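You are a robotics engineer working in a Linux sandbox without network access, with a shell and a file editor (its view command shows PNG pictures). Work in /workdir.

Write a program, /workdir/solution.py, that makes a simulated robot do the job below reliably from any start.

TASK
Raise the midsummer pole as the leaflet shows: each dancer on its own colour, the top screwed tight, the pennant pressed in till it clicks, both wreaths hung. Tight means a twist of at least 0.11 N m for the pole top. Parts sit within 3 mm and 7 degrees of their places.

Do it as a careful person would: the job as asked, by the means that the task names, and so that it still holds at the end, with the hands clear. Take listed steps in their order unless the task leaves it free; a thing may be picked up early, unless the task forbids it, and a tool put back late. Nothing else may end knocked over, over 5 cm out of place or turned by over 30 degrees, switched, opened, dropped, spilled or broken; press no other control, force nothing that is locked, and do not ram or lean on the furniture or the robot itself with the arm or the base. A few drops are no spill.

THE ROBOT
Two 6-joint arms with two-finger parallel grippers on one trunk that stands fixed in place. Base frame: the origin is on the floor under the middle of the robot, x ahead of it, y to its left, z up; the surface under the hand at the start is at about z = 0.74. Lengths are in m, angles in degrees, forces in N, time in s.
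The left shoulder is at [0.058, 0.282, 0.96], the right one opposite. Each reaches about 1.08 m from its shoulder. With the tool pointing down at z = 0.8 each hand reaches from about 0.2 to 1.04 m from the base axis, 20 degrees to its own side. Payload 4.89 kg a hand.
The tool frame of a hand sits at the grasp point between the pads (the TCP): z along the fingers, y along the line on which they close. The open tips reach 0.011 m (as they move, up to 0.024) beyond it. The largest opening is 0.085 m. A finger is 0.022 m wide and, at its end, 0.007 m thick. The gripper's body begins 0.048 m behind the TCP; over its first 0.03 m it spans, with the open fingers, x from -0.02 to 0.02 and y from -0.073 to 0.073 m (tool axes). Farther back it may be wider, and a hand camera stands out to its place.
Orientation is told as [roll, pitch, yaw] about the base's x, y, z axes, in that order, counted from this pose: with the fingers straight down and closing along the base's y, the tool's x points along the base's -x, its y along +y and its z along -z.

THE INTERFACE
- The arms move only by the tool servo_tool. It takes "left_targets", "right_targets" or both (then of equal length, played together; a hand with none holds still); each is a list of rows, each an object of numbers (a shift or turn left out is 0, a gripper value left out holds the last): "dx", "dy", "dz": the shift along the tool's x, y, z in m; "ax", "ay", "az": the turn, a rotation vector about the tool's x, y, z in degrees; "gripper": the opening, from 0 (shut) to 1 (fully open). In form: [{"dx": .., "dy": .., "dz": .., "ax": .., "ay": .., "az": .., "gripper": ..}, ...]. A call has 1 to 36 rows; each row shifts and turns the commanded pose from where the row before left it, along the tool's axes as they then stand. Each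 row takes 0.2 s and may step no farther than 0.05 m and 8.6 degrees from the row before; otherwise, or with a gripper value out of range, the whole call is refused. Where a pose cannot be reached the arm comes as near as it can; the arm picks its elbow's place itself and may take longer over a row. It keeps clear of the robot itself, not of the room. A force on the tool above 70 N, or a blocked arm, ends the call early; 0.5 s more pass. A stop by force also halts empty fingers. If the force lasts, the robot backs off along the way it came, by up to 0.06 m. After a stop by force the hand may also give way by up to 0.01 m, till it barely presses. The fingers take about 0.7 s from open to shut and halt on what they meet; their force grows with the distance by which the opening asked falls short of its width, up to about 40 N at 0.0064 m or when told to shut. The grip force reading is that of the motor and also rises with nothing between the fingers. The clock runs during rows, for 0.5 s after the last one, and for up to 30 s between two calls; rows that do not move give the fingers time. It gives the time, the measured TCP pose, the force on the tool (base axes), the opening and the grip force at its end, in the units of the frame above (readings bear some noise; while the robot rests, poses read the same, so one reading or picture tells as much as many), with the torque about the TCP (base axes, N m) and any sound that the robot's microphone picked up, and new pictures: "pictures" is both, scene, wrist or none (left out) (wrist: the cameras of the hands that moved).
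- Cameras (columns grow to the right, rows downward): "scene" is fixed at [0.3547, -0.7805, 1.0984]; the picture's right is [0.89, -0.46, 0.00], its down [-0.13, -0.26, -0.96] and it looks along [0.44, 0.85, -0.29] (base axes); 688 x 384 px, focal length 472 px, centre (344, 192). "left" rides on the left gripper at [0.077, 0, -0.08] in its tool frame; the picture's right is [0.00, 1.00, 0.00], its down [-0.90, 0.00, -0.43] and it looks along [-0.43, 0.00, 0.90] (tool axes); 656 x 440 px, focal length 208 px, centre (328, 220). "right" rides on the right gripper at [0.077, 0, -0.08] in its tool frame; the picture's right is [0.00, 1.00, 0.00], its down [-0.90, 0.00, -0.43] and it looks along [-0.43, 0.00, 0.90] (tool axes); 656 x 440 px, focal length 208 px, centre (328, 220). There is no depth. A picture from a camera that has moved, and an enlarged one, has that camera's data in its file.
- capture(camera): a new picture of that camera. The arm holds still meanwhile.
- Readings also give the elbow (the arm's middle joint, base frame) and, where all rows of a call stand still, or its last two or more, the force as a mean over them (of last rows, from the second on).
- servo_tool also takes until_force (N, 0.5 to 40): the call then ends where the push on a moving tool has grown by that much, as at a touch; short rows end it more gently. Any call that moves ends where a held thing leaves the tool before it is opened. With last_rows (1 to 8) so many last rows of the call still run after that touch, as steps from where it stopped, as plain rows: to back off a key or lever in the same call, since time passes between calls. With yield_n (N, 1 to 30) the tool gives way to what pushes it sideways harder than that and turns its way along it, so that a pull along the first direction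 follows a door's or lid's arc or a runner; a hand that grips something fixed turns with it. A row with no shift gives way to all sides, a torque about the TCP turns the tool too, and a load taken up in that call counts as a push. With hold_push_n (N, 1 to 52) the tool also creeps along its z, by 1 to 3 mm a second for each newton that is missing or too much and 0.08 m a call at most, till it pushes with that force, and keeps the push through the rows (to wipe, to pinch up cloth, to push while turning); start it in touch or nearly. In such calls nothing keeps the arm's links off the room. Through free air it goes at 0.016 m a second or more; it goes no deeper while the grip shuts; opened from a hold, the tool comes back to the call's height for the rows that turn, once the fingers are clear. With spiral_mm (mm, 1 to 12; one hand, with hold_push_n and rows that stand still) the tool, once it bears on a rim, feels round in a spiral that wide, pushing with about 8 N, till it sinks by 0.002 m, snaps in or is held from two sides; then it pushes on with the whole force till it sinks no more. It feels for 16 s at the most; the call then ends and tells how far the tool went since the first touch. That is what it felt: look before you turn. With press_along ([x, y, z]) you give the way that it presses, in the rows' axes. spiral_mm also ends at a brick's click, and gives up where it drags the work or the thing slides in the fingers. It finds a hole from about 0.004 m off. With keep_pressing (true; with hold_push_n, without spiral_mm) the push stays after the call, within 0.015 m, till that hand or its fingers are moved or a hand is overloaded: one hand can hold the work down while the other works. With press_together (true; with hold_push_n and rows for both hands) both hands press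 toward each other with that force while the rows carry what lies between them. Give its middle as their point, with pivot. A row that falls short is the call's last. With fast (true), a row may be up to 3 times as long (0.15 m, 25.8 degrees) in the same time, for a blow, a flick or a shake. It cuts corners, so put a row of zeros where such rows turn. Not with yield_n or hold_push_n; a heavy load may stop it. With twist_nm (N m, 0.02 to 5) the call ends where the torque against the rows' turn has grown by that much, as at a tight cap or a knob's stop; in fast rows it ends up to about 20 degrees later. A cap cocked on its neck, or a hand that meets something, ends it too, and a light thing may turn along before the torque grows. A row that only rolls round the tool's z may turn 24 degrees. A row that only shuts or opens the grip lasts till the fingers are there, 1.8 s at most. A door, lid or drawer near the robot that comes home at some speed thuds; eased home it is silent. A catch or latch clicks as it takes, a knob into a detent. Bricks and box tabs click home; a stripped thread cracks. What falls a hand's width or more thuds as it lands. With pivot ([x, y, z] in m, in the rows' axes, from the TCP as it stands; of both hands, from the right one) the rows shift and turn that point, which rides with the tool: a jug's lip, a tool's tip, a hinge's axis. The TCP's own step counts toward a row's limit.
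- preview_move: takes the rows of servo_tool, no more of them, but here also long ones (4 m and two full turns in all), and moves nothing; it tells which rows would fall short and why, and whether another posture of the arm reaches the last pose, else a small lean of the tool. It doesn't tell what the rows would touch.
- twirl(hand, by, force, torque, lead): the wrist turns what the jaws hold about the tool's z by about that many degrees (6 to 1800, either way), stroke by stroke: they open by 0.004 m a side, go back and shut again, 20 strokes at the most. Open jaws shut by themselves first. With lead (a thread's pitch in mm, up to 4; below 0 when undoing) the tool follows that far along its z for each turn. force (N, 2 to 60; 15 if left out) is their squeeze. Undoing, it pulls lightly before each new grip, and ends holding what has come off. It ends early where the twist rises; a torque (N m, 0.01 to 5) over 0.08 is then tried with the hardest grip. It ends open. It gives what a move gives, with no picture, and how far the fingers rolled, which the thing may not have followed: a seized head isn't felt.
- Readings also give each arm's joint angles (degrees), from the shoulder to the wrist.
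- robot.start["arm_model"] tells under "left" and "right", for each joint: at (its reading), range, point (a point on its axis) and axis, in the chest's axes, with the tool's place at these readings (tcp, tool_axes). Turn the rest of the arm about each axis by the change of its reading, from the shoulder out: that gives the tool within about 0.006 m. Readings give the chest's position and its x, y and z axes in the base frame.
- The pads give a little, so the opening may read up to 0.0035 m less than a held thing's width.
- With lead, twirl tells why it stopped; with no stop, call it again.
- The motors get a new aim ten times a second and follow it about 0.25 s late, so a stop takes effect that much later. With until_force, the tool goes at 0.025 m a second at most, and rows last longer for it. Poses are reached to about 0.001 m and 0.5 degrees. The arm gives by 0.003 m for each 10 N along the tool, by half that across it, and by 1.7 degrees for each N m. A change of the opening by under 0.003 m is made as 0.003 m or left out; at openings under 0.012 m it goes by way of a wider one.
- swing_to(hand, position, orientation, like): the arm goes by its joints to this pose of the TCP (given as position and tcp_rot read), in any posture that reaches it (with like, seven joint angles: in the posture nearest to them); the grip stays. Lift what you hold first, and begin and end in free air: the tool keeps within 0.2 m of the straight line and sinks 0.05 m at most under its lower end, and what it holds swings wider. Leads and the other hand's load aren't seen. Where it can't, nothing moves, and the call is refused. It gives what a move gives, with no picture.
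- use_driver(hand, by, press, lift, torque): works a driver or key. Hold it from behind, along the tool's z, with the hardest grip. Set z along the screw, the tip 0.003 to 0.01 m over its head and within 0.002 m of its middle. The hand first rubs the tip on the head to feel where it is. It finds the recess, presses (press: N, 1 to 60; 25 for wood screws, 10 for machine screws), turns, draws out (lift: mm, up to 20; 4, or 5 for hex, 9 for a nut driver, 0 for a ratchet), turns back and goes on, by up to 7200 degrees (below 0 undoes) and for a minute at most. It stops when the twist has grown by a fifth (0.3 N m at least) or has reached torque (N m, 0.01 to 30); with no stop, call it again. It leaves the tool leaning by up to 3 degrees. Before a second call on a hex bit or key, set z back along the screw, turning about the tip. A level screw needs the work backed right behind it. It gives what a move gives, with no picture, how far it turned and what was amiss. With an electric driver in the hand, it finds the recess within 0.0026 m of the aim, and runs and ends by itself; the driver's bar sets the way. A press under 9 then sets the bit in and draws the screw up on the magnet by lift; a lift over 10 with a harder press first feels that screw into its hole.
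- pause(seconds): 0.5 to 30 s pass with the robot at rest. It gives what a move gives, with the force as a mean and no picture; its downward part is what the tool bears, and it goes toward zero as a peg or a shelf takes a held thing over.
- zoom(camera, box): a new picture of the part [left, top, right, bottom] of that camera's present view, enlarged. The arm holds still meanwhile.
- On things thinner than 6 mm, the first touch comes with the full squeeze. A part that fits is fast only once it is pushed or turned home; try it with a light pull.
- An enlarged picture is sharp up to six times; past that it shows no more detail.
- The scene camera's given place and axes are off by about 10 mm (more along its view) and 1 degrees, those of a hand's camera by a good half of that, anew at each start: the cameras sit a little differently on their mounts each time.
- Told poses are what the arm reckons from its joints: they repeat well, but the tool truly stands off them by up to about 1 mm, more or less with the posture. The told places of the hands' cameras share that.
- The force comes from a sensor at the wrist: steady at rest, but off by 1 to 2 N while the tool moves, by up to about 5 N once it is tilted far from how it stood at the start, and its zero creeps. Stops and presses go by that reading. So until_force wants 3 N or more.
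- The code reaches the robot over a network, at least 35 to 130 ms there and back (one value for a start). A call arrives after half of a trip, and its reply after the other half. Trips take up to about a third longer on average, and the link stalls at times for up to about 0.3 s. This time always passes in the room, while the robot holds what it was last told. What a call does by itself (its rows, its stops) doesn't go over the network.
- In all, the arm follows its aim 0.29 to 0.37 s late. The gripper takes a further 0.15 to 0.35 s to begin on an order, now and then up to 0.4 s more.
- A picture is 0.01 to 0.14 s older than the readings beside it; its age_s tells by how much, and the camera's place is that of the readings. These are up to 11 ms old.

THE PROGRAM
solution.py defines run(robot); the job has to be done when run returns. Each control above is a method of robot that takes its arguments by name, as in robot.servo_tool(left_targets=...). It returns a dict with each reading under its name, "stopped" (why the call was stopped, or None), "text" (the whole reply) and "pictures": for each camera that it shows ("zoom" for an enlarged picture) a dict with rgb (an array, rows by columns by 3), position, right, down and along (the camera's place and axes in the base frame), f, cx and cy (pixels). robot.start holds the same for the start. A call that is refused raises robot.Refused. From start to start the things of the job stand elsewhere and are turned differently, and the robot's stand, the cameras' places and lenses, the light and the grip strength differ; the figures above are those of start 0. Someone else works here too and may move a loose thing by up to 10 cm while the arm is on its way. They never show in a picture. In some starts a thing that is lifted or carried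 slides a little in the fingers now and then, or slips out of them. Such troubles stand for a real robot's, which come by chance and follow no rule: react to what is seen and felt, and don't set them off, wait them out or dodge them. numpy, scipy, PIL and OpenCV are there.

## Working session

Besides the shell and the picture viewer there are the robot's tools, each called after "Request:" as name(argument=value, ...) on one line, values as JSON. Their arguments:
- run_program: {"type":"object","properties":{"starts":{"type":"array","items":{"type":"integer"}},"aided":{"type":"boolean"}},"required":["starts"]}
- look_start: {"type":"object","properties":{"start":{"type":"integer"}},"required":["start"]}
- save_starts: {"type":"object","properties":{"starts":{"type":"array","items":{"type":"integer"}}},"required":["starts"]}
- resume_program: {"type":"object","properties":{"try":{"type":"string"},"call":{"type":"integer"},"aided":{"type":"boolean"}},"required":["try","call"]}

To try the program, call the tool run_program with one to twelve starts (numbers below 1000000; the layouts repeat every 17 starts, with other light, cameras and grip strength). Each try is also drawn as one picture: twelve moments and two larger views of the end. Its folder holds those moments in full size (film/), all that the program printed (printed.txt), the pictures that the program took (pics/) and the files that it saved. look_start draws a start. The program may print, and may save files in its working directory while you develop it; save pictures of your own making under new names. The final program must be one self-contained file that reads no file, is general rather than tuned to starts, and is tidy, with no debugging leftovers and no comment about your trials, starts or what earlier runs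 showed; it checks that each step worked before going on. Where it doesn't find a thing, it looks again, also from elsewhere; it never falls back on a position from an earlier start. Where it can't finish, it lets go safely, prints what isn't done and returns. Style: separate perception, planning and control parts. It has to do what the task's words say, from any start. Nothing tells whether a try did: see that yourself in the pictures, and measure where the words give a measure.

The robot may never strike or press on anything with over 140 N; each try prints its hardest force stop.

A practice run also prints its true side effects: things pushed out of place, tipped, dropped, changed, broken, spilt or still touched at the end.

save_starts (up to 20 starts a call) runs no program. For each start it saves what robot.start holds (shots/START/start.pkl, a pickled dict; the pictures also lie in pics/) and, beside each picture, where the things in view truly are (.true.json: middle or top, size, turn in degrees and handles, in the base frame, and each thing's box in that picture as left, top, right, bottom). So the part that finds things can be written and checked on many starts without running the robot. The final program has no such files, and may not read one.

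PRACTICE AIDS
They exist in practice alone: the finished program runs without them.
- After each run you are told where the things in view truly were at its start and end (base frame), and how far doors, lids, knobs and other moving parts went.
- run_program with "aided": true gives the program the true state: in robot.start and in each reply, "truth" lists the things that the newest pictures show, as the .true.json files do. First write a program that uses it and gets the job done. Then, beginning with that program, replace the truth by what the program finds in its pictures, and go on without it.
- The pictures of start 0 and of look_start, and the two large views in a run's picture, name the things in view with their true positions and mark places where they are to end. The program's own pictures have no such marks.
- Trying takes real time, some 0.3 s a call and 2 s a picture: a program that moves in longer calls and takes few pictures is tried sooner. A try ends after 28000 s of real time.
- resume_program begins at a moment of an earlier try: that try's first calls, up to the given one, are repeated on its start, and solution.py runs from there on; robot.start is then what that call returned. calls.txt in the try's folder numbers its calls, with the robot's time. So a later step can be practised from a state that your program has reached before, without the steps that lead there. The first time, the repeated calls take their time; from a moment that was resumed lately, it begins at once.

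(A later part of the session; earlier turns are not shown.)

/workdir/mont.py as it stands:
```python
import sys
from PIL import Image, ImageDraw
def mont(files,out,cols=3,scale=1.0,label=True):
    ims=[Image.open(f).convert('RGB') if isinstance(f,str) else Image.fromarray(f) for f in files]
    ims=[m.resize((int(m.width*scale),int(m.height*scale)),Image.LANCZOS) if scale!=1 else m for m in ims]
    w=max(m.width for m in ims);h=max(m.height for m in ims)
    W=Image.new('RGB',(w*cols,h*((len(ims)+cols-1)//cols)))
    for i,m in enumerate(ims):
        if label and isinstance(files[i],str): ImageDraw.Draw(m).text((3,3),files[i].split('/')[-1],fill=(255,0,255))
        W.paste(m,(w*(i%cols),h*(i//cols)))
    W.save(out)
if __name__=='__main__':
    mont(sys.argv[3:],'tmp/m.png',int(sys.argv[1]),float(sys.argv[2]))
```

Request:
run_program(starts=[18,20,22,42,26,30,32,41])

```text
start 18: the program ran to its end; ended at 1172 s after 565 calls; force stops 0; side effects: none; picture: runs/019_start18/film.png
truly, at the start (base frame, m): maypole foot middle [0.885, 0.141, 0.756], turned -146.0 degrees; peg dancer middle [0.714, 0.183, 0.766], turned 116.0 degrees; peg dancer middle [0.714, 0.329, 0.766], turned 60.0 degrees; peg dancer middle [0.888, 0.303, 0.766], turned -59.0 degrees; peg dancer middle [0.655, 0.361, 0.766], turned 90.0 degrees; peg dancer middle [0.787, 0.396, 0.766], turned -56.0 degrees; garlanded pole middle [0.81, -0.19, 0.842], turned -90.0 degrees; crossbar middle [0.715, 0.009, 0.746], turned -119.0 degrees; flower wreath middle [0.678, 0.613, 0.747], turned -170.0 degrees; flower wreath middle [0.862, 0.589, 0.747], turned -54.0 degrees; pole top middle [0.912, -0.022, 0.752], turned 149.0 degrees; pennant middle [0.835, -0.106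, 0.777], turned 10.0 degrees; address label middle [0.785, 0.72, 0.815], turned -90.0 degrees
truly, at the end (base frame, m): maypole foot middle [0.719, 0.021, 0.756], turned -94.0 degrees; peg dancer middle [0.772, 0.017, 0.788], turned 85.0 degrees; peg dancer middle [0.738, 0.07, 0.788], turned 156.0 degrees; peg dancer middle [0.678, 0.054, 0.788], turned -130.0 degrees; peg dancer middle [0.674, -0.008, 0.788], turned -57.0 degrees; peg dancer middle [0.732, -0.031, 0.788], turned 13.0 degrees; garlanded pole middle [0.719, 0.021, 0.84], turned -97.0 degrees; crossbar middle [0.719, 0.021, 0.918], turned -97.0 degrees; flower wreath middle [0.728, 0.093, 0.886], turned 83.0 degrees; flower wreath middle [0.711, -0.051, 0.886], turned 83.0 degrees; pole top middle [0.719, 0.021, 0.951], turned 178.0 degrees; pennant middle [0.717, -0.003, 1.0], turned -94.0 degrees
truly, parts that move: green mailer right inner wall turns from 90 (shut) to 0 (open) degrees: 0 at the start, 0 to 0 on the way, 0 at the end; green mailer right wall top turns from 90 (shut) to 0 (open) degrees: 0 at the start, 0 to 0 on the way, 0 at the end
The pole stands.
sim 1172 cpu 128 calls 566

start 20: the program ran to its end; ended at 1077 s after 549 calls; force stops 0; side effects: none; picture: runs/019_start20/film.png
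truly, at the start (base frame, m): maypole foot middle [0.869, -0.044, 0.756], turned 123.0 degrees; peg dancer middle [0.984, 0.206, 0.766], turned 156.0 degrees; peg dancer middle [0.663, -0.055, 0.766], turned -124.0 degrees; peg dancer middle [0.898, 0.237, 0.766], turned 164.0 degrees; peg dancer middle [0.873, 0.106, 0.766], turned -130.0 degrees; peg dancer middle [0.986, 0.143, 0.766], turned 175.0 degrees; garlanded pole middle [0.81, -0.29, 0.842], turned -90.0 degrees; crossbar middle [0.732, -0.065, 0.746], turned 96.0 degrees; flower wreath middle [0.81, 0.203, 0.747], turned 4.0 degrees; flower wreath middle [0.665, 0.23, 0.747], turned -101.0 degrees; pole top middle [0.923, -0.278, 0.752], turned -20.0 degrees; pennant middle [0.835, -0.206, 0.777], turned 10.0 degrees; address label middle [0.785, 0.62, 0.815], turned -90.0 degrees
truly, at the end (base frame, m): maypole foot middle [0.773, -0.048, 0.756], turned 88.0 degrees; peg dancer middle [0.72, -0.045, 0.788], turned -92.0 degrees; peg dancer middle [0.755, -0.097, 0.788], turned -20.0 degrees; peg dancer middle [0.814, -0.08, 0.788], turned 51.0 degrees; peg dancer middle [0.817, -0.019, 0.788], turned 124.0 degrees; peg dancer middle [0.759, 0.003, 0.788], turned -163.0 degrees; garlanded pole middle [0.773, -0.048, 0.84], turned -92.0 degrees; crossbar middle [0.773, -0.048, 0.918], turned 88.0 degrees; flower wreath middle [0.77, -0.117, 0.887], turned 87.0 degrees; flower wreath middle [0.774, 0.024, 0.886], turned 87.0 degrees; pole top middle [0.773, -0.048, 0.951], turned 161.0 degrees; pennant middle [0.774, -0.023, 1.0], turned 87.0 degrees; address label middle [0.785, 0.62, 0.815], turned -90.0 degrees
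truly, parts that move: green mailer right inner wall turns from 90 (shut) to 0 (open) degrees: 0 at the start, 0 to 0 on the way, 0 at the end
The pole stands.
sim 1077 cpu 122 calls 550

start 22: the program ran to its end; ended at 1039 s after 542 calls; force stops 0; side effects: none; picture: runs/019_start22/film.png
truly, at the start (base frame, m): maypole foot middle [0.721, 0.093, 0.756], turned -88.0 degrees; peg dancer middle [0.945, 0.422, 0.766], turned -80.0 degrees; peg dancer middle [0.939, 0.34, 0.766], turned -169.0 degrees; peg dancer middle [1.009, 0.253, 0.766], turned 142.0 degrees; peg dancer middle [0.927, 0.235, 0.766], turned -64.0 degrees; peg dancer middle [0.874, 0.174, 0.766], turned 24.0 degrees; garlanded pole middle [0.81, -0.29, 0.842], turned -90.0 degrees; crossbar middle [0.81, -0.389, 0.746], turned -14.0 degrees; flower wreath middle [0.762, 0.502, 0.747], turned -100.0 degrees; flower wreath middle [0.832, -0.036, 0.747], turned 178.0 degrees; pole top middle [0.688, -0.201, 0.752], turned 10.0 degrees; pennant middle [0.835, -0.206, 0.777], turned 10.0 degrees; leaflet middle [1.036, -0.126, 0.873], turned -98.0 degrees
truly, at the end (base frame, m): maypole foot middle [0.72, 0.019, 0.756], turned -90.0 degrees; peg dancer middle [0.773, 0.019, 0.788], turned 91.0 degrees; peg dancer middle [0.736, 0.07, 0.788], turned 161.0 degrees; peg dancer middle [0.677, 0.05, 0.788], turned -125.0 degrees; peg dancer middle [0.678, -0.012, 0.788], turned -53.0 degrees; peg dancer middle [0.737, -0.032, 0.788], turned 18.0 degrees; garlanded pole middle [0.72, 0.019, 0.84], turned -90.0 degrees; crossbar middle [0.72, 0.019, 0.918], turned 90.0 degrees; flower wreath middle [0.719, 0.091, 0.886], turned 90.0 degrees; flower wreath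 middle [0.72, -0.054, 0.886], turned 90.0 degrees; pole top middle [0.72, 0.019, 0.951], turned 157.0 degrees; pennant middle [0.72, -0.006, 1.0], turned -90.0 degrees; address label middle [0.785, 0.62, 0.815], turned -90.0 degrees
truly, parts that move: green mailer right inner wall turns from 90 (shut) to 0 (open) degrees: 0 at the start, 0 to 0 on the way, 0 at the end; green mailer right wall top turns from 90 (shut) to 0 (open) degrees: 0 at the start, 0 to 0 on the way, 0 at the end
The pole stands.
sim 1039 cpu 119 calls 543

start 42: the program ran to its end; ended at 1212 s after 585 calls; force stops 0; side effects: none; picture: runs/019_start42/film.png
truly, at the start (base frame, m): maypole foot middle [0.733, -0.007, 0.756], turned -19.0 degrees; peg dancer middle [0.71, 0.157, 0.766], turned 6.0 degrees; peg dancer middle [0.979, -0.025, 0.766], turned -51.0 degrees; peg dancer middle [0.868, 0.315, 0.766], turned 160.0 degrees; peg dancer middle [0.88, 0.116, 0.766], turned -111.0 degrees; peg dancer middle [1.019, 0.322, 0.766], turned -10.0 degrees; garlanded pole middle [0.81, -0.29, 0.842], turned -90.0 degrees; crossbar middle [0.72, -0.255, 0.746], turned 97.0 degrees; flower wreath middle [0.852, 0.408, 0.751], turned 152.0 degrees; flower wreath middle [0.734, 0.351, 0.747], turned 116.0 degrees; pole top middle [0.914, -0.075, 0.752], turned 19.0 degrees; pennant middle [0.835, -0.206, 0.777], turned 10.0 degrees
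truly, at the end (base frame, m): maypole foot middle [0.731, -0.012, 0.756], turned -90.0 degrees; peg dancer middle [0.784, -0.012, 0.788], turned 89.0 degrees; peg dancer middle [0.748, 0.039, 0.788], turned 160.0 degrees; peg dancer middle [0.688, 0.019, 0.788], turned -126.0 degrees; peg dancer middle [0.688, -0.043, 0.788], turned -54.0 degrees; peg dancer middle [0.747, -0.063, 0.788], turned 18.0 degrees; garlanded pole middle [0.731, -0.012, 0.84], turned -93.0 degrees; crossbar middle [0.731, -0.012, 0.918], turned 87.0 degrees; flower wreath middle [0.734, 0.06, 0.887], turned -94.0 degrees; flower wreath middle [0.726, -0.084, 0.886], turned 86.0 degrees; pole top middle [0.731, -0.012, 0.951], turned 134.0 degrees; pennant middle [0.731, -0.036, 1.0], turned -90.0 degrees; address label middle [0.785, 0.62, 0.815], turned -90.0 degrees
truly, parts that move: green mailer right inner wall turns from 90 (shut) to 0 (open) degrees: 0 at the start, 0 to 0 on the way, 0 at the end; green mailer right wall top turns from 90 (shut) to 0 (open) degrees: 0 at the start, 0 to 0 on the way, 0 at the end
Mishap: the fingers missed the left wreath
The pole stands.
at ['296']
sim 1212 cpu 131 calls 586

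start 26: the program ran to its end; ended at 1179 s after 605 calls; force stops 0; side effects: none; picture: runs/019_start26/film.png
truly, at the start (base frame, m): maypole foot middle [0.816, 0.025, 0.756], turned 135.0 degrees; peg dancer middle [0.897, 0.46, 0.766], turned -116.0 degrees; peg dancer middle [0.739, 0.422, 0.766], turned 165.0 degrees; peg dancer middle [0.887, 0.182, 0.766], turned 112.0 degrees; peg dancer middle [0.682, 0.381, 0.766], turned -38.0 degrees; peg dancer middle [0.665, 0.19, 0.766], turned 69.0 degrees; garlanded pole middle [0.81, -0.19, 0.842], turned -90.0 degrees; crossbar middle [0.655, 0.015, 0.746], turned -100.0 degrees; flower wreath middle [0.927, 0.293, 0.747], turned 178.0 degrees; flower wreath middle [0.751, 0.276, 0.747], turned -25.0 degrees; pole top middle [0.719, -0.147, 0.752], turned 168.0 degrees; pennant middle [0.835, -0.106, 0.777], turned 10.0 degrees
truly, at the end (base frame, m): maypole foot middle [0.751, -0.001, 0.756], turned 89.0 degrees; peg dancer middle [0.699, -0.001, 0.788], turned -91.0 degrees; peg dancer middle [0.734, -0.051, 0.788], turned -20.0 degrees; peg dancer middle [0.794, -0.033, 0.788], turned 52.0 degrees; peg dancer middle [0.795, 0.029, 0.788], turned 125.0 degrees; peg dancer middle [0.736, 0.049, 0.788], turned -161.0 degrees; garlanded pole middle [0.752, -0.001, 0.84], turned -90.0 degrees; crossbar middle [0.752, -0.001, 0.918], turned -90.0 degrees; flower wreath middle [0.751, 0.07, 0.886], turned 89.0 degrees; flower wreath middle [0.751, -0.072, 0.886], turned 91.0 degrees; pole top middle [0.752, -0.001, 0.951], turned -108.0 degrees; pennant middle [0.753, 0.024, 1.0], turned 87.0 degrees
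truly, parts that move: green mailer right inner wall turns from 90 (shut) to 0 (open) degrees: 0 at the start, 0 to 0 on the way, 0 at the end
The pole stands.
sim 1179 cpu 149 calls 606

start 30: the program ran to its end; ended at 1031 s after 518 calls; force stops 0; side effects: none; picture: runs/019_start30/film.png
truly, at the start (base frame, m): maypole foot middle [0.715, 0.059, 0.756], turned -176.0 degrees; peg dancer middle [0.666, 0.321, 0.766], turned -98.0 degrees; peg dancer middle [0.838, 0.286, 0.766], turned 65.0 degrees; peg dancer middle [0.742, 0.251, 0.766], turned 170.0 degrees; peg dancer middle [0.664, 0.175, 0.766], turned 174.0 degrees; peg dancer middle [0.84, 0.064, 0.766], turned -34.0 degrees; garlanded pole middle [0.81, -0.29, 0.842], turned -90.0 degrees; crossbar middle [0.864, -0.131, 0.746], turned 11.0 degrees; flower wreath middle [0.849, 0.206, 0.747], turned 116.0 degrees; flower wreath middle [0.925, 0.361, 0.747], turned -125.0 degrees; pole top middle [0.704, -0.38, 0.752], turned -136.0 degrees; pennant middle [0.835, -0.206, 0.777], turned 10.0 degrees; address label middle [0.785, 0.62, 0.815], turned -90.0 degrees; label feeder middle [0.811, 0.62, 0.777], turned -90.0 degrees
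truly, at the end (base frame, m): maypole foot middle [0.719, 0.0, 0.756], turned -93.0 degrees; peg dancer middle [0.772, -0.003, 0.788], turned 87.0 degrees; peg dancer middle [0.738, 0.049, 0.788], turned 158.0 degrees; peg dancer middle [0.678, 0.034, 0.788], turned -130.0 degrees; peg dancer middle [0.674, -0.029, 0.788], turned -57.0 degrees; peg dancer middle [0.732, -0.051, 0.788], turned 12.0 degrees; garlanded pole middle [0.719, 0.0, 0.84], turned -94.0 degrees; crossbar middle [0.719, -0.001, 0.918], turned 87.0 degrees; flower wreath middle [0.716, -0.073, 0.886], turned 87.0 degrees; flower wreath middle [0.722, 0.072, 0.886], turned 87.0 degrees; pole top middle [0.719, 0.0, 0.951], turned 151.0 degrees; pennant middle [0.717, -0.025, 1.0], turned -94.0 degrees; address label middle [0.785, 0.62, 0.815], turned -90.0 degrees
The pole stands.
sim 1031 cpu 110 calls 519

start 32: the program ran to its end; ended at 1294 s after 610 calls; force stops 0; side effects: none; picture: runs/019_start32/film.png
truly, at the start (base frame, m): maypole foot middle [0.897, -0.054, 0.756], turned -167.0 degrees; peg dancer middle [0.658, -0.096, 0.766], turned 99.0 degrees; peg dancer middle [0.775, -0.106, 0.766], turned 124.0 degrees; peg dancer middle [0.802, 0.143, 0.766], turned -15.0 degrees; peg dancer middle [0.895, 0.388, 0.766], turned 150.0 degrees; peg dancer middle [0.665, 0.202, 0.766], turned 126.0 degrees; garlanded pole middle [0.81, -0.29, 0.842], turned -90.0 degrees; crossbar middle [0.972, -0.291, 0.746], turned -97.0 degrees; flower wreath middle [0.977, 0.144, 0.747], turned -18.0 degrees; flower wreath middle [0.788, 0.482, 0.747], turned 167.0 degrees; pole top middle [0.722, -0.343, 0.752], turned 83.0 degrees; pennant middle [0.835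, -0.206, 0.777], turned 10.0 degrees; address label middle [0.785, 0.62, 0.815], turned -90.0 degrees; label feeder middle [0.811, 0.62, 0.777], turned -90.0 degrees
truly, at the end (base frame, m): maypole foot middle [0.723, 0.021, 0.756], turned -87.0 degrees; peg dancer middle [0.776, 0.025, 0.788], turned 91.0 degrees; peg dancer middle [0.737, 0.073, 0.788], turned 165.0 degrees; peg dancer middle [0.679, 0.05, 0.788], turned -124.0 degrees; peg dancer middle [0.682, -0.012, 0.788], turned -48.0 degrees; peg dancer middle [0.742, -0.028, 0.788], turned 22.0 degrees; garlanded pole middle [0.723, 0.021, 0.84], turned -90.0 degrees; crossbar middle [0.723, 0.022, 0.918], turned -88.0 degrees; flower wreath middle [0.725, -0.05, 0.886], turned 93.0 degrees; flower wreath middle [0.719, 0.093, 0.886], turned 91.0 degrees; pole top middle [0.723, 0.021, 0.951], turned 164.0 degrees; pennant middle [0.724, -0.003, 1.0], turned -87.0 degrees; address label middle [0.785, 0.62, 0.815], turned -90.0 degrees
truly, parts that move: green mailer right inner wall turns from 90 (shut) to 0 (open) degrees: 0 at the start, 0 to 0 on the way, 0 at the end; green mailer right wall top turns from 90 (shut) to 0 (open) degrees: 0 at the start, 0 to 0 on the way, 0 at the end
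Mishap: the white dancer slipped out of the fingers
Mishap: the white dancer slipped out of the fingers
The pole stands.
at ['241', '283']
sim 1294 cpu 158 calls 611

start 41: the program ran to its end; ended at 1088 s after 547 calls; force stops 0; side effects: none; picture: runs/019_start41/film.png
truly, at the start (base frame, m): maypole foot middle [0.882, 0.055, 0.756], turned -38.0 degrees; peg dancer middle [0.949, 0.22, 0.766], turned 19.0 degrees; peg dancer middle [0.679, 0.259, 0.766], turned -8.0 degrees; peg dancer middle [0.675, 0.073, 0.766], turned -92.0 degrees; peg dancer middle [0.799, 0.288, 0.766], turned -21.0 degrees; peg dancer middle [0.835, -0.102, 0.766], turned 5.0 degrees; garlanded pole middle [0.81, -0.29, 0.842], turned -90.0 degrees; crossbar middle [0.684, -0.186, 0.746], turned -46.0 degrees; flower wreath middle [0.938, 0.375, 0.747], turned 25.0 degrees; flower wreath middle [0.878, 0.213, 0.747], turned 96.0 degrees; pole top middle [0.968, -0.262, 0.752], turned 88.0 degrees; pennant middle [0.835, -0.206, 0.777], turned 10.0 degrees
truly, at the end (base frame, m): maypole foot middle [0.74, -0.03, 0.756], turned -89.0 degrees; peg dancer middle [0.793, -0.029, 0.788], turned 91.0 degrees; peg dancer middle [0.755, 0.021, 0.788], turned 162.0 degrees; peg dancer middle [0.697, 0.0, 0.788], turned -127.0 degrees; peg dancer middle [0.698, -0.063, 0.788], turned -54.0 degrees; peg dancer middle [0.758, -0.08, 0.788], turned 20.0 degrees; garlanded pole middle [0.74, -0.03, 0.84], turned -92.0 degrees; crossbar middle [0.74, -0.03, 0.918], turned -92.0 degrees; flower wreath middle [0.743, 0.041, 0.886], turned 88.0 degrees; flower wreath middle [0.739, -0.102, 0.886], turned 88.0 degrees; pole top middle [0.74, -0.03, 0.951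], turned 136.0 degrees; pennant middle [0.741, -0.055, 1.0], turned -89.0 degrees; address label middle [0.785, 0.62, 0.815], turned -90.0 degrees
The pole stands.
sim 1088 cpu 124 calls 548
```

```bash
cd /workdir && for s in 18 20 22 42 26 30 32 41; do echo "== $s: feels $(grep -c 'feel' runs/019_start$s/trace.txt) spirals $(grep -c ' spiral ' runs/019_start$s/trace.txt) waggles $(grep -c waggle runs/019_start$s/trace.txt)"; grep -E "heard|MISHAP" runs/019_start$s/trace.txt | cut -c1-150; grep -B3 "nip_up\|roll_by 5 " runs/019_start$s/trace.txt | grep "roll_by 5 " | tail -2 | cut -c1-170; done
```

```text
== 18: feels 54 spirals 1 waggles 0
 485 1029.0     !! ['heard: snap']
 437  942.3       roll_by 5 2.5 -> 0 roll 44 at[719.6 20.6 951.5] F[-1.2 0.2 0.3] M[-0.06 -0.16 0.23] w23.9
 438  943.7       roll_by 5 2.5 -> 0 roll 49 at[719.3 20.6 951.5] F[-1.2 0.1 0.2] M[-0.07 -0.01 0.21] w23.9
== 20: feels 47 spirals 1 waggles 0
 470  936.3     !! ['heard: snap']
 426  863.2       roll_by 5 2.5 -> 0 roll 54 at[772.7 -47.9 950.9] F[0.5 -0.4 -0.9] M[0.17 -0.08 0.18] w23.9
 427  864.5       roll_by 5 2.5 -> 0 roll 59 at[772.7 -48.0 950.9] F[0.3 -0.6 -0.7] M[0.17 -0.11 0.25] w23.9
== 22: feels 50 spirals 0 waggles 0
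 463  901.1     !! ['heard: snap']
 417  825.6       roll_by 5 2.5 -> 0 roll 66 at[719.3 18.8 953.5] F[0.8 -0.2 -0.1] M[-0.10 0.14 0.33] w24.0
 418  826.9       roll_by 5 2.5 -> 0 roll 71 at[719.3 18.8 953.5] F[0.5 -0.4 1.0] M[-0.09 0.22 0.37] w24.0
== 42: feels 53 spirals 0 waggles 0
 296  629.0     MISHAP the fingers missed the left wreath
 504 1060.3     !! ['heard: snap']
 454  970.1       roll_by 5 2.5 -> 0 roll 42 at[731.4 -11.9 952.9] F[0.1 0.0 0.7] M[-0.03 0.02 0.23] w23.9
 455  971.5       roll_by 5 2.5 -> 0 roll 47 at[731.4 -11.9 952.9] F[-0.2 -0.6 0.4] M[0.03 -0.02 0.27] w23.9
== 26: feels 56 spirals 0 waggles 0
 528 1032.2     !! ['heard: snap']
 428  863.4       roll_by 5 2.5 -> 0 roll 58 at[751.9 -1.0 952.2] F[-1.1 0.4 0.4] M[-0.12 -0.08 0.19] w24.0
 429  864.7       roll_by 5 2.5 -> 0 roll 63 at[751.9 -1.0 952.2] F[-0.2 0.2 -1.0] M[-0.07 -0.05 0.26] w24.0
== 30: feels 45 spirals 1 waggles 0
 437  889.8     !! ['heard: snap']
 388  804.9       roll_by 5 2.5 -> 0 roll 70 at[719.7 -1.4 951.8] F[0.4 -0.1 0.0] M[0.11 0.03 0.28] w24.0
 389  806.1       roll_by 5 2.5 -> 0 roll 75 at[719.7 -1.4 951.8] F[0.0 0.4 0.1] M[-0.03 -0.03 0.32] w24.0
== 32: feels 55 spirals 1 waggles 5
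 241  512.9       MISHAP the white dancer slipped out of the fingers
 283  608.7       MISHAP the white dancer slipped out of the fingers
 535 1151.2     !! ['heard: snap']
 487 1059.5       roll_by 5 2.5 -> 0 roll 59 at[723.4 22.4 951.6] F[0.7 -0.9 0.4] M[0.15 0.05 0.19] w24.1
 488 1060.9       roll_by 5 2.5 -> 0 roll 64 at[723.5 22.4 951.6] F[1.3 -0.4 -0.2] M[0.08 0.04 0.24] w24.1
== 41: feels 49 spirals 0 waggles 0
 469  949.2     !! ['heard: snap']
 421  863.9       roll_by 5 2.5 -> 0 roll 39 at[740.1 -30.2 951.5] F[0.2 0.4 0.2] M[-0.03 0.00 0.21] w24.0
 422  865.2       roll_by 5 2.5 -> 0 roll 44 at[740.1 -30.1 951.5] F[0.3 0.0 0.3] M[0.02 0.03 0.27] w24.0
```

View /workdir/runs/019_start32/film.png

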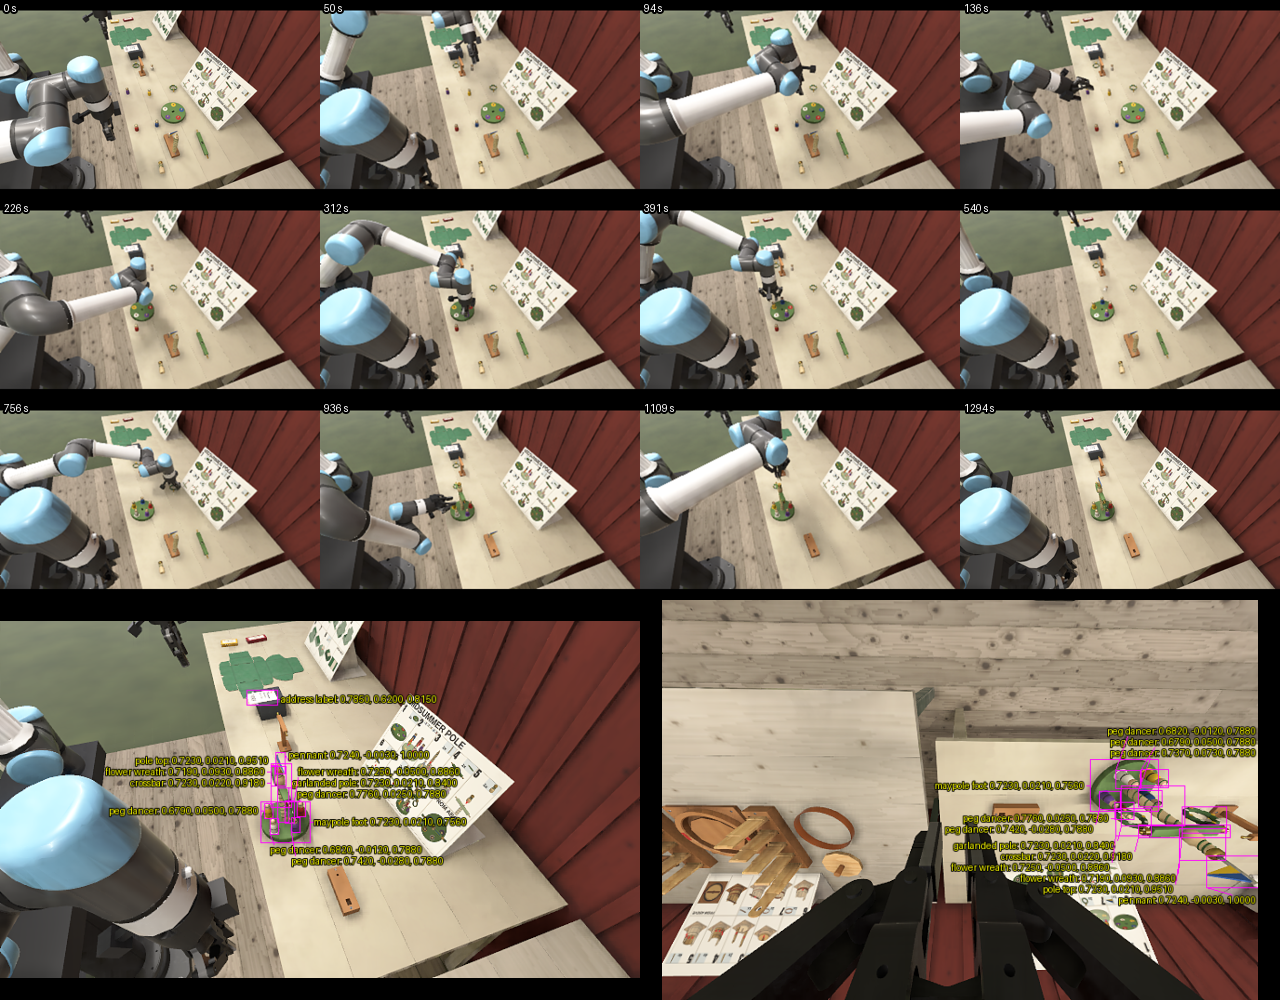

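```bash
cd /workdir && awk '$1>=228 && $1<=330' runs/019_start32/trace.txt | cut -c1-175 | grep -v "survey\|forget_moved\|seek" | head -100
```

```text
 228  477.7       roll_by -120.1 20 -> 0 roll -158 at[774.1 20.1 852.1] F[-0.3 -0.3 0.2] M[0.01 -0.06 0.00] w30.3
 229  477.7       ~ seat red dancer sup 0.99/0.98 sc 0.91 at [774.4 19.6 762.1] d [0.3 -0.0 0.0] [0.1 -0.1 0.0]
 229  477.7     look_at_face right red dancer  -> -1.993 
 229  477.7 fit_in white dancer carry(1.0 left w23 c0.0 tilt0 sp16 goal[678 -12 762])
 229  477.7   grasp left white dancer carry(1.0 left w23 c0.0 tilt0 sp16 goal[678 -12 762])
 233  494.7     travel left [894.4 388.9 830.0] ->  lean 0 roll -143
 235  496.1     ~ level white dancer sup 0.75/0.72 sc 0.64 at [894.7 388.8 739.8] d [0.2 -0.1 0.0] [-0.0 -0.0 -0.0]
 237  501.5     feel [0.0 -0.0 -58.5] 5 -> 0 at[894.7 388.5 771.7] F[1.4 -0.5 1.4] M[0.09 0.14 0.00] w38.9
 238  502.9     shut ->  at[894.7 388.5 771.6] F[1.2 -0.7 1.6] M[0.11 0.11 0.00] w23.7
 238  502.9   lift left white dancer 
 239  505.2     feel [0.0 0.0 30.0] 12 -> 0 at[894.7 389.2 800.9] F[1.5 -0.6 0.0] M[0.09 0.17 -0.01] w23.7
 239  505.2   insert left  [677.9 -11.6 793.7]
 240  510.8       !! ['stopped in row 23 (left hand): the held thing left the tool; the commanded pose is now the measured one']
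 241  512.9       MISHAP the white dancer slipped out of the fingers
 241  512.9 empty_hands
 241  512.9 take_stock
 244  521.8     travel right [700.0 -330.0 1100.0] ->  lean 16 roll -4
 248  526.8     travel right [700.0 -70.0 1100.0] ->  lean 16 roll 19
 253  536.0     travel left [700.0 190.0 1100.0] ->  lean 16 roll -9
 256  540.1     travel left [700.0 470.0 1100.0] ->  lean 16 roll 18
 258  540.1     ~ find foot sup 0.79 sc 0.92 at [721.6 20.0 755.8] yaw -90 zz 1.00
 258  540.1     ~ find white dancer sup 0.55 sc 0.74 at [789.9 196.1 750.8] yaw -122 zz -0.03
 258  540.1     ~ find white dancer None
 258  540.1 set_aside white dancer carry(5.4 left w23 c1.0 tilt90 sp16 goal[728 233 752])
 258  540.1   grasp left white dancer carry(5.4 left w23 c1.0 tilt90 sp16 goal[728 233 752])
 259  559.6     travel left [785.8 189.5 816.3] ->  lean 2 roll -65
 261  561.2     ~ level white dancer sup 0.69/0.66 sc 0.81 at [775.8 174.4 751.7] d [-0.4 0.5 -0.0] [-0.1 -0.0 -1.6]
 263  566.8     feel [-0.9 -1.5 -50.0] 5 -> 0 at[785.4 188.5 767.0] F[0.2 -0.2 1.0] M[0.03 -0.01 0.00] w38.9
 264  568.3     shut ->  at[785.4 188.5 766.9] F[0.7 -0.3 1.1] M[0.03 0.07 0.00] w23.3
 264  568.3   lift left white dancer 
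 265  570.7     feel [0.0 0.0 30.0] 12 -> 0 at[785.0 188.4 796.7] F[0.5 -0.3 0.1] M[0.06 0.03 -0.01] w23.3
 265  570.7   set_down left  [727.7 232.9 751.7]
 267  578.8     travel left [735.5 218.4 791.3] ->  lean 2 roll 56
 268  578.8     ~ hand white dancer sup 0.86/0.88 sc 0.43 at [727.7 233.1 776.8] d [-0.1 -0.2 -0.5] [-0.0 2.1 -0.3]
 270  585.0     feel [-0.0 -0.0 -14.0] 3 0.002 -> 1 at[735.9 218.2 766.6] F[0.6 -0.8 1.5] M[0.12 0.00 0.00] w23.3
 273  589.2     ~ level white dancer sup 0.69/0.64 sc 0.71 at [733.1 235.3 751.7] d [5.5 2.3 -0.0] [-0.0 0.1 -1.7]
 273  589.2 fit_in white dancer carry(3.7 left w23 c3.0 tilt45 sp16 goal[679 -11 762])
 273  589.2   grasp left white dancer carry(3.7 left w23 c3.0 tilt45 sp16 goal[679 -11 762])
 274  594.5     travel left [762.2 177.1 799.8] ->  lean 47 roll 34
 276  595.8     ~ level white dancer sup 0.79/0.77 sc 0.77 at [733.3 234.6 751.7] d [0.2 -0.7 -0.0] [0.0 0.0 0.0]
 279  601.9     feel [-16.4 32.7 -34.1] 5 -> 0 at[746.5 208.1 766.4] F[2.5 -0.5 1.7] M[-0.07 0.09 0.23] w38.9
 280  603.5     shut ->  at[746.6 208.1 766.4] F[2.3 -0.5 1.9] M[-0.10 0.07 0.21] w22.6
 280  603.5   lift left white dancer 
 281  605.9     feel [0.0 0.0 30.0] 12 -> 0 at[747.0 207.8 796.3] F[1.9 -0.7 1.1] M[-0.02 0.08 0.16] w21.5
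 281  605.9   insert left  [665.8 -18.6 789.6]
 282  606.6       !! ['stopped in row 1 (left hand): the held thing left the tool; the commanded pose is now the measured one']
 283  608.7       MISHAP the white dancer slipped out of the fingers
 283  608.7 empty_hands
 283  608.7 take_stock
 285  617.2     travel right [700.0 -330.0 1100.0] ->  lean 16 roll -4
 288  621.0     travel right [700.0 -70.0 1100.0] ->  lean 16 roll 19
 292  629.1     travel left [700.0 190.0 1100.0] ->  lean 16 roll -9
 295  633.1     travel left [700.0 470.0 1100.0] ->  lean 16 roll 18
 297  633.1     ~ find foot sup 0.84 sc 0.92 at [721.3 20.2 755.8] yaw -90 zz 1.00
 297  633.1     ~ find white dancer sup 0.53 sc 0.78 at [749.6 247.5 750.8] yaw 98 zz -0.03
 297  633.1     ~ find white dancer None
 297  633.1 fit_in white dancer carry(4.3 right w23 c3.0 tilt45 sp16 goal[678 -11 762])
 297  633.1   grasp right white dancer carry(4.3 right w23 c3.0 tilt45 sp16 goal[678 -11 762])
 300  655.4     travel right [755.1 208.9 799.8] ->  lean 47 roll 111
 302  656.8     ~ level white dancer sup 0.82/0.79 sc 0.68 at [745.7 271.4 751.7] d [-0.2 -1.9 0.0] [0.0 -0.0 0.7]
 304  662.4     feel [-5.6 36.1 -34.1] 5 -> 0 at[749.7 243.0 765.8] F[-2.0 -0.4 1.2] M[-0.12 -0.24 -0.17] w38.5
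 305  663.9     shut ->  at[749.6 243.0 765.7] F[-1.8 -0.2 1.4] M[-0.15 -0.21 -0.15] w22.9
 305  663.9   lift right white dancer 
 306  666.3     feel [0.0 0.0 30.0] 12 -> 0 at[750.4 242.1 795.2] F[-2.1 0.3 0.9] M[-0.18 -0.21 -0.17] w22.9
 306  666.3   insert right  [665.4 -18.5 789.6]
 308  675.1     travel right [665.7 -19.0 853.8] ->  lean 45 roll -7
 309  675.1     ~ hand white dancer sup 0.95/0.91 sc 0.32 at [678.6 -11.0 825.4] d [0.0 -0.5 0.3] [0.5 0.1 -0.5]
 310  675.1     ~ level foot sup 0.75/0.81 sc 0.96 at [721.6 19.9 739.7] d [0.3 -0.3 0.0] [0.1 -0.1 0.1]
 313  678.9     ~ hand white dancer sup 0.93/0.91 sc 0.31 at [679.4 -11.8 786.1] d [-0.3 -0.1 0.2] [0.1 0.2 -0.1]
 314  678.9     ~ level foot sup 0.57/0.50 sc 0.95 at [722.6 20.7 739.8] d [0.9 0.8 0.0] [-0.0 0.1 -0.2]
 318  685.2     trim [666.3 -18.6 803.0] ->  err[-0.1 -0.3 0.6] 0.1
 319  686.8     feel [-0.0 0.0 -18.0] 4 0.002 -> 1 at[666.0 -18.8 798.8] F[0.6 -3.7 0.6] M[0.24 0.12 0.40] w22.9
 320  705.1       !! ['the right tool went since the first touch: [0.0011, 0.0003, -0.0003]']
 320  705.1     spiral [-0.3 1.8 -1000.0] ->  at[667.0 -18.3 790.5] F[0.1 -0.3 7.9] M[0.35 -0.19 0.38] w22.9
 324  710.8   ~ level foot sup 0.48/0.46 sc 0.91 at [724.3 22.7 739.8] d [1.8 2.0 0.0] [-0.1 0.0 0.8]
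 325  710.8   ~ seat white dancer sup 0.94/0.93 sc 0.91 at [680.2 -10.2 761.9] d [-1.7 -1.2 0.1] [-0.1 0.3 0.0]
 325  710.8 turn_dancer white dancer
 325  710.8   face_outward white dancer right -160 160
 326  715.6     travel right [680.7 -10.0 852.1] ->  lean 1 roll -14
 327  716.6       roll_by 0.3321 20 -> 0 roll -13 at[680.5 -10.1 852.6] F[0.1 -0.5 0.3] M[0.06 0.01 -0.02] w31.4
 328  716.6       ~ seat white dancer sup 0.99/0.98 sc 0.87 at [679.9 -10.2 761.9] d [-0.3 -0.0 0.0] [-0.0 -0.2 0.0]
 328  716.6     look_at_face right white dancer  -> -201.9 
 330  719.2     roll_by 58.4 20 -> 0 roll 45 at[680.6 -10.0 852.7] F[0.0 -0.2 0.7] M[0.01 -0.01 0.00] w31.4
```

```bash
cd /workdir && awk '$1>=286 && $1<=335' runs/019_start42/trace.txt | cut -c1-175 | grep -v "survey\|forget_moved\|seek" | head -50; grep -A45 "fit_in left wreath" runs/019_start20/trace.txt | cut -c1-175 | head -70
```

```text
 286  601.2     feel [-0.0 -0.0 -14.0] 3 0.002 -> 1 at[714.9 171.9 770.4] F[-0.3 -0.8 1.5] M[0.06 -0.01 0.04] w26.0
 289  605.4     ~ level top sup 0.93/0.96 sc 0.96 at [712.7 175.8 754.6] d [-1.5 4.6 -0.0] [-0.1 0.0 -0.8]
 289  605.4 set_aside left wreath carry(5.8 left w56 c3.5 tilt59 sp16 goal[861 142 748])
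 289  605.4   grasp left left wreath carry(5.8 left w56 c3.5 tilt59 sp16 goal[861 142 748])
 291  618.5     travel left [872.1 420.0 807.8] ->  lean 30 roll -28
 293  620.1     ~ level left wreath sup 0.40/0.35 sc 0.82 at [848.4 402.2 746.5] d [-4.8 1.8 0.0] [0.0 0.0 -5.8]
 293  620.1     ~ level left wreath sup 0.38/0.34 sc 0.82 at [848.4 402.2 746.5] d [-11.7 1.8 0.0] [0.0 0.0 -5.8]
 293  620.1     ~ level left wreath sup 0.38/0.34 sc 0.82 at [848.3 402.2 746.5] d [-8.3 -4.2 0.0] [0.0 0.0 -5.9]
 293  620.1     ~ level left wreath sup 0.38/0.33 sc 0.81 at [848.3 402.3 746.5] d [-1.3 -4.1 0.0] [0.0 0.0 -6.0]
 293  620.1     ~ level left wreath sup 0.39/0.34 sc 0.82 at [848.3 402.2 746.5] d [2.2 1.8 0.0] [0.0 0.0 -5.9]
 293  620.1     ~ level left wreath sup 0.38/0.34 sc 0.82 at [848.4 402.1 746.5] d [-1.2 7.8 0.0] [0.0 0.0 -5.8]
 293  620.1     ~ level left wreath sup 0.38/0.34 sc 0.82 at [848.4 402.1 746.5] d [-8.2 7.9 0.0] [0.0 0.0 -5.8]
 295  626.7     feel [-19.1 -16.1 -43.3] 5 -> 0 at[850.3 403.6 764.5] F[1.2 0.5 0.2] M[-0.07 0.10 -0.01] w72.0
 296  629.0     shut ->  at[849.1 407.3 767.1] F[-2.3 7.6 7.1] M[0.10 0.28 -0.22] w9.9
 296  629.0     MISHAP the fingers missed the left wreath
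 296  629.0 empty_hands
 298  633.9 take_stock
 301  643.8     travel right [700.0 -330.0 1100.0] ->  lean 16 roll -4
 304  647.7     travel right [700.0 -70.0 1100.0] ->  lean 16 roll 19
 308  655.9     travel left [700.0 190.0 1100.0] ->  lean 16 roll -9
 311  660.1     travel left [700.0 470.0 1100.0] ->  lean 16 roll 18
 313  660.1     ~ find foot sup 0.68 sc 0.90 at [729.9 -10.4 756.5] yaw -90 zz 1.00
 313  660.1     ~ level left wreath sup 0.03/0.03 sc 0.15 at [849.4 400.9 746.5] d [1.0 -1.2 0.0] [-0.0 -0.0 -0.3]
 313  660.1     ~ find left wreath sup 0.69 sc 0.88 at [888.2 395.0 747.0] yaw 129 zz 0.07
 313  660.1 set_aside right wreath carry(1.9 left w56 c0.0 tilt86 sp16 goal[702 301 748])
 313  660.1   grasp left right wreath carry(1.9 left w56 c0.0 tilt86 sp16 goal[702 301 748])
 314  673.4     travel left [728.3 348.3 811.7] ->  lean 0 roll -20
 316  674.4     ~ level right wreath sup 0.99/1.00 sc 0.95 at [728.7 348.2 746.5] d [0.4 -0.1 0.0] [-0.0 -0.0 0.1]
 318  679.4     feel [0.0 -0.0 -50.0] 5 -> 0 at[728.2 348.2 762.1] F[0.5 0.2 1.0] M[-0.04 0.07 0.00] w72.9
 319  681.7     shut ->  at[728.2 348.2 762.2] F[0.6 0.0 1.2] M[-0.02 0.07 -0.01] w55.9
 319  681.7   lift left right wreath 
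 320  684.1     feel [0.0 0.0 30.0] 12 -> 0 at[728.7 348.1 792.1] F[0.4 -0.8 0.6] M[0.10 0.06 -0.04] w55.9
 320  684.1   set_down left  [702.3 300.6 748.0]
 321  688.8     travel left [702.3 300.6 788.2] ->  lean 0 roll 6
 322  688.8     ~ hand right wreath sup 0.99/0.99 sc 0.95 at [702.5 300.5 773.2] d [0.2 0.2 -0.2] [-0.3 -0.1 0.0]
 324  693.2     feel [-0.0 -0.0 -14.0] 3 0.002 -> 1 at[701.9 300.4 762.0] F[0.2 0.0 2.2] M[0.02 0.04 0.00] w55.9
 327  697.4     ~ level right wreath sup 0.96/0.97 sc 0.93 at [701.3 300.4 748.0] d [-1.0 -0.2 -0.0] [-0.0 0.1 0.2]
 327  697.4 fit_in pole carry(0.1 right w20 c0.0 tilt0 sp16 goal[730 -10 745])
 327  697.4   grasp right pole carry(0.1 right w20 c0.0 tilt0 sp16 goal[730 -10 745])
 331  709.4     travel right [809.8 -289.9 976.7] ->  lean 0 roll -12
 333  711.4     ~ keyed pole sup 0.94/0.91 sc 0.96 at [810.4 -289.5 746.8] d [0.6 0.1 -0.0] [-0.0 -0.1 0.0]
 335  717.9     feel [0.2 0.1 -80.0] 5 -> 0 at[810.1 -290.1 897.0] F[0.1 0.6 0.2] M[-0.06 -0.01 0.01] w36.1
 473  939.6 fit_in left wreath carry(2.4 right w56 c1.0 tilt76 sp16 goal[774 24 882])
 473  939.6   grasp right left wreath carry(2.4 right w56 c1.0 tilt76 sp16 goal[774 24 882])
 475  947.4     travel right [662.9 229.6 810.8] ->  lean 10 roll -129
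 477  949.1     ~ level left wreath sup 0.98/0.98 sc 0.89 at [671.3 228.9 744.8] d [-0.1 1.0 0.0] [-0.0 0.0 -0.2]
 479  954.4     feel [8.5 -1.7 -49.2] 5 -> 0 at[671.4 228.9 761.6] F[0.8 -0.2 0.0] M[0.04 0.10 0.02] w71.9
 480  956.3     shut ->  at[671.3 229.0 761.7] F[0.8 -0.2 0.0] M[0.05 0.10 0.02] w56.1
 480  956.3   lift right left wreath 
 481  958.5     feel [0.0 0.0 30.0] 12 -> 0 at[671.4 228.7 792.3] F[0.9 -0.4 -1.4] M[0.06 0.09 -0.02] w56.1
 481  958.5   insert right  [757.2 24.7 883.0]
 482  966.1     travel right [757.9 66.1 883.4] ->  lean 76 roll 10
 483  966.1     ~ hand left wreath sup 0.99/0.99 sc 0.64 at [774.4 65.5 882.3] d [0.1 -0.2 -0.1] [0.2 -0.0 -0.1]
 484  966.1     ~ level foot sup 0.59/0.53 sc 0.94 at [769.1 -47.1 738.8] d [-3.3 1.4 -0.0] [0.0 0.0 -1.1]
 486  968.5     ~ hand left wreath sup 0.97/0.97 sc 0.64 at [773.1 56.5 882.3] d [0.0 0.0 -0.0] [0.1 -0.0 -0.0]
 487  968.5     ~ shaken crossbar sup 0.88/0.82 sc 0.72 at [772.9 -48.2 910.8] d [3.6 -1.5 -0.0] [0.3 0.3 -0.2]
 488  971.0     trim [760.0 44.5 883.9] ->  err[-0.2 -0.1 0.1] 0.3
 489  972.8     feel [-0.5 -11.0 -0.1] 4 0.002 -> 0 at[760.0 34.0 884.0] F[2.7 0.1 -1.3] M[0.02 -0.08 -0.05] w56.1
 490  973.9     rest ->  at[760.0 34.0 884.1] F[2.4 -0.1 -1.3] M[0.03 -0.08 -0.02] w56.1
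 491  973.9       ~ shaken crossbar sup 0.69/0.74 sc 0.73 at [773.5 -48.8 910.8] d [0.6 -0.5 0.0] [-0.0 -0.2 -0.4]
 491  973.9     crossbar_gave_way right [-42.0 -999.0 -11.8] -> 0 
 492  975.8     feel [-0.4 -8.4 -0.1] 4 0.002 -> 0 at[759.5 25.0 883.3] F[2.6 -0.3 -1.3] M[0.04 -0.09 0.01] w56.1
 493  976.9     rest ->  at[759.5 25.1 883.4] F[2.3 -0.1 -1.2] M[0.03 -0.09 -0.01] w56.1
 494  976.9       ~ shaken crossbar sup 0.81/0.75 sc 0.71 at [773.4 -48.4 910.8] d [0.5 -0.1 -0.0] [0.0 -0.0 -0.4]
 494  976.9     crossbar_gave_way right [-42.0 -999.0 -11.8] -> 0 
 498  982.9   ~ any left wreath sup 0.99/0.99 sc 0.73 at [773.4 24.4 876.8] d [-2.5 0.0 -2.5] [-0.4 2.6 -0.4]
 498  982.9 fit_in right wreath carry(1.9 left w56 c1.0 tilt76 sp16 goal[770 -120 881])
 498  982.9   grasp left right wreath carry(1.9 left w56 c1.0 tilt76 sp16 goal[770 -120 881])
 502  996.0     travel left [810.0 201.1 810.8] ->  lean 10 roll 76
 504  997.5     ~ level right wreath sup 0.99/0.99 sc 0.93 at [809.0 209.6 744.8] d [-0.3 -0.1 0.0] [-0.1 -0.0 -0.1]
 506 1002.2     feel [-0.7 8.6 -49.2] 5 -> 0 at[809.1 209.4 762.2] F[0.3 -0.2 -0.5] M[0.05 0.04 0.01] w71.6
 507 1004.1     shut ->  at[809.1 209.4 762.4] F[0.4 -0.1 -0.3] M[0.03 0.05 0.02] w56.1
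 507 1004.1   lift left right wreath 
 508 1006.4     feel [0.0 0.0 30.0] 12 -> 0 at[809.3 210.1 792.2] F[0.4 -0.3 -1.4] M[0.07 0.06 0.00] w56.1
 508 1006.4   insert left  [753.1 -119.4 881.8]
 511 1017.7     travel left [750.5 -160.7 881.6] ->  lean 76 roll -10
 512 1017.7     ~ hand right wreath sup 0.99/0.99 sc 0.65 at [767.4 -161.7 880.0] d [0.1 -0.1 -0.3] [0.1 -0.1 0.0]
 513 1017.7     ~ level foot sup 0.47/0.35 sc 0.89 at [768.3 -49.8 738.8] d [-0.8 -2.6 -0.0] [0.0 0.0 0.6]
 515 1020.0     ~ hand right wreath sup 0.99/0.99 sc 0.65 at [768.3 -153.9 879.9] d [0.1 -0.0 -0.1] [0.1 -0.0 0.0]
 516 1020.0     ~ shaken crossbar sup 0.49/0.49 sc 0.84 at [773.5 -48.7 910.8] d [1.3 2.1 -0.0] [-0.1 0.1 -0.8]
 516 1020.0     ~ shaken crossbar sup 0.66/0.59 sc 0.84 at [773.5 -48.7 910.8] d [-5.6 2.1 0.0] [-0.1 0.1 -0.8]
 516 1020.0     ~ shaken crossbar sup 0.76/0.65 sc 0.85 at [773.6 -45.1 910.8] d [-2.1 -0.4 -0.0] [-0.2 0.0 -0.7]
 516 1020.0     ~ shaken crossbar sup 0.67/0.63 sc 0.85 at [773.5 -45.2 910.8] d [4.9 -0.4 -0.0] [-0.2 0.0 -0.7]
 516 1020.0     ~ shaken crossbar sup 0.59/0.56 sc 0.84 at [773.5 -48.7 910.8] d [8.3 2.1 -0.0] [-0.1 0.1 -0.8]
 516 1020.0     ~ shaken crossbar sup 0.44/0.27 sc 0.69 at [773.1 -57.4 910.8] d [4.5 -0.5 -0.0] [-0.2 0.2 -0.6]
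 516 1020.0     ~ shaken crossbar sup 0.29/0.21 sc 0.70 at [773.4 -57.0 910.8] d [-2.3 -0.1 -0.0] [-0.1 0.1 -0.6]
 520 1027.0     trim [752.3 -135.6 882.3] ->  err[0.7 -0.3 -0.0] 0.4
 521 1028.9     feel [0.5 11.0 0.1] 4 0.002 -> 0 at[753.1 -124.8 882.3] F[1.6 -2.5 0.0] M[0.12 0.05 0.27] w56.1
```

```bash
cd /workdir && awk '$1>=521' runs/019_start20/trace.txt | cut -c1-175 | head -40; python vf.py 019_start20 516:0 516:2 515 523 2>&1 | tail -3
```

```text
 521 1028.9     feel [0.5 11.0 0.1] 4 0.002 -> 0 at[753.1 -124.8 882.3] F[1.6 -2.5 0.0] M[0.12 0.05 0.27] w56.1
 522 1029.9     rest ->  at[753.1 -124.8 882.1] F[2.0 -2.4 -0.3] M[0.12 0.02 0.26] w56.1
 523 1029.9       ~ shaken crossbar sup 0.65/0.58 sc 0.79 at [773.5 -45.3 910.8] d [-0.1 -0.2 -0.0] [0.1 0.3 -0.4]
 523 1029.9     crossbar_gave_way left [44.5 999.0 8.2] -> 0 
 524 1031.8     feel [0.4 8.4 0.1] 4 0.002 -> 0 at[753.5 -116.7 882.2] F[1.9 -1.5 -1.4] M[0.08 -0.13 0.14] w56.1
 525 1032.9     rest ->  at[753.4 -116.8 882.2] F[2.0 -1.7 -1.2] M[0.09 -0.11 0.17] w56.1
 526 1032.9       ~ shaken crossbar sup 0.82/0.69 sc 0.75 at [773.0 -46.1 910.8] d [-0.6 -0.9 -0.0] [-0.4 0.3 0.1]
 526 1032.9     crossbar_gave_way left [44.5 999.0 8.2] -> 0 
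 531 1040.0   ~ any right wreath sup 0.99/0.99 sc 0.64 at [767.9 -118.0 876.7] d [-2.4 -0.8 -1.1] [-0.1 4.4 -0.1]
 531 1040.0 empty_hands
 531 1040.0 take_stock
 531 1040.0   survey 
 533 1049.4     travel right [700.0 -330.0 1100.0] ->  lean 16 roll -4
 537 1054.1     travel right [700.0 -70.0 1100.0] ->  lean 16 roll 19
 543 1064.1     travel left [700.0 190.0 1100.0] ->  lean 16 roll -9
 546 1067.9     travel left [700.0 470.0 1100.0] ->  lean 16 roll 18
 548 1067.9   forget_moved 
 548 1067.9     ~ find foot sup 0.51 sc 0.84 at [772.9 -47.7 754.7] yaw 88 zz 1.00
 548 1067.9     ~ level pennant sup 0.61/0.54 sc 0.90 at [777.6 -46.6 962.2] d [4.6 0.8 0.0] [0.0 0.0 -1.1]
 548 1067.9   seek   
 548 1067.9 empty_hands
 550 1077.4 travel left [550.0 420.0 1120.0] ->  lean 10 roll 18
```

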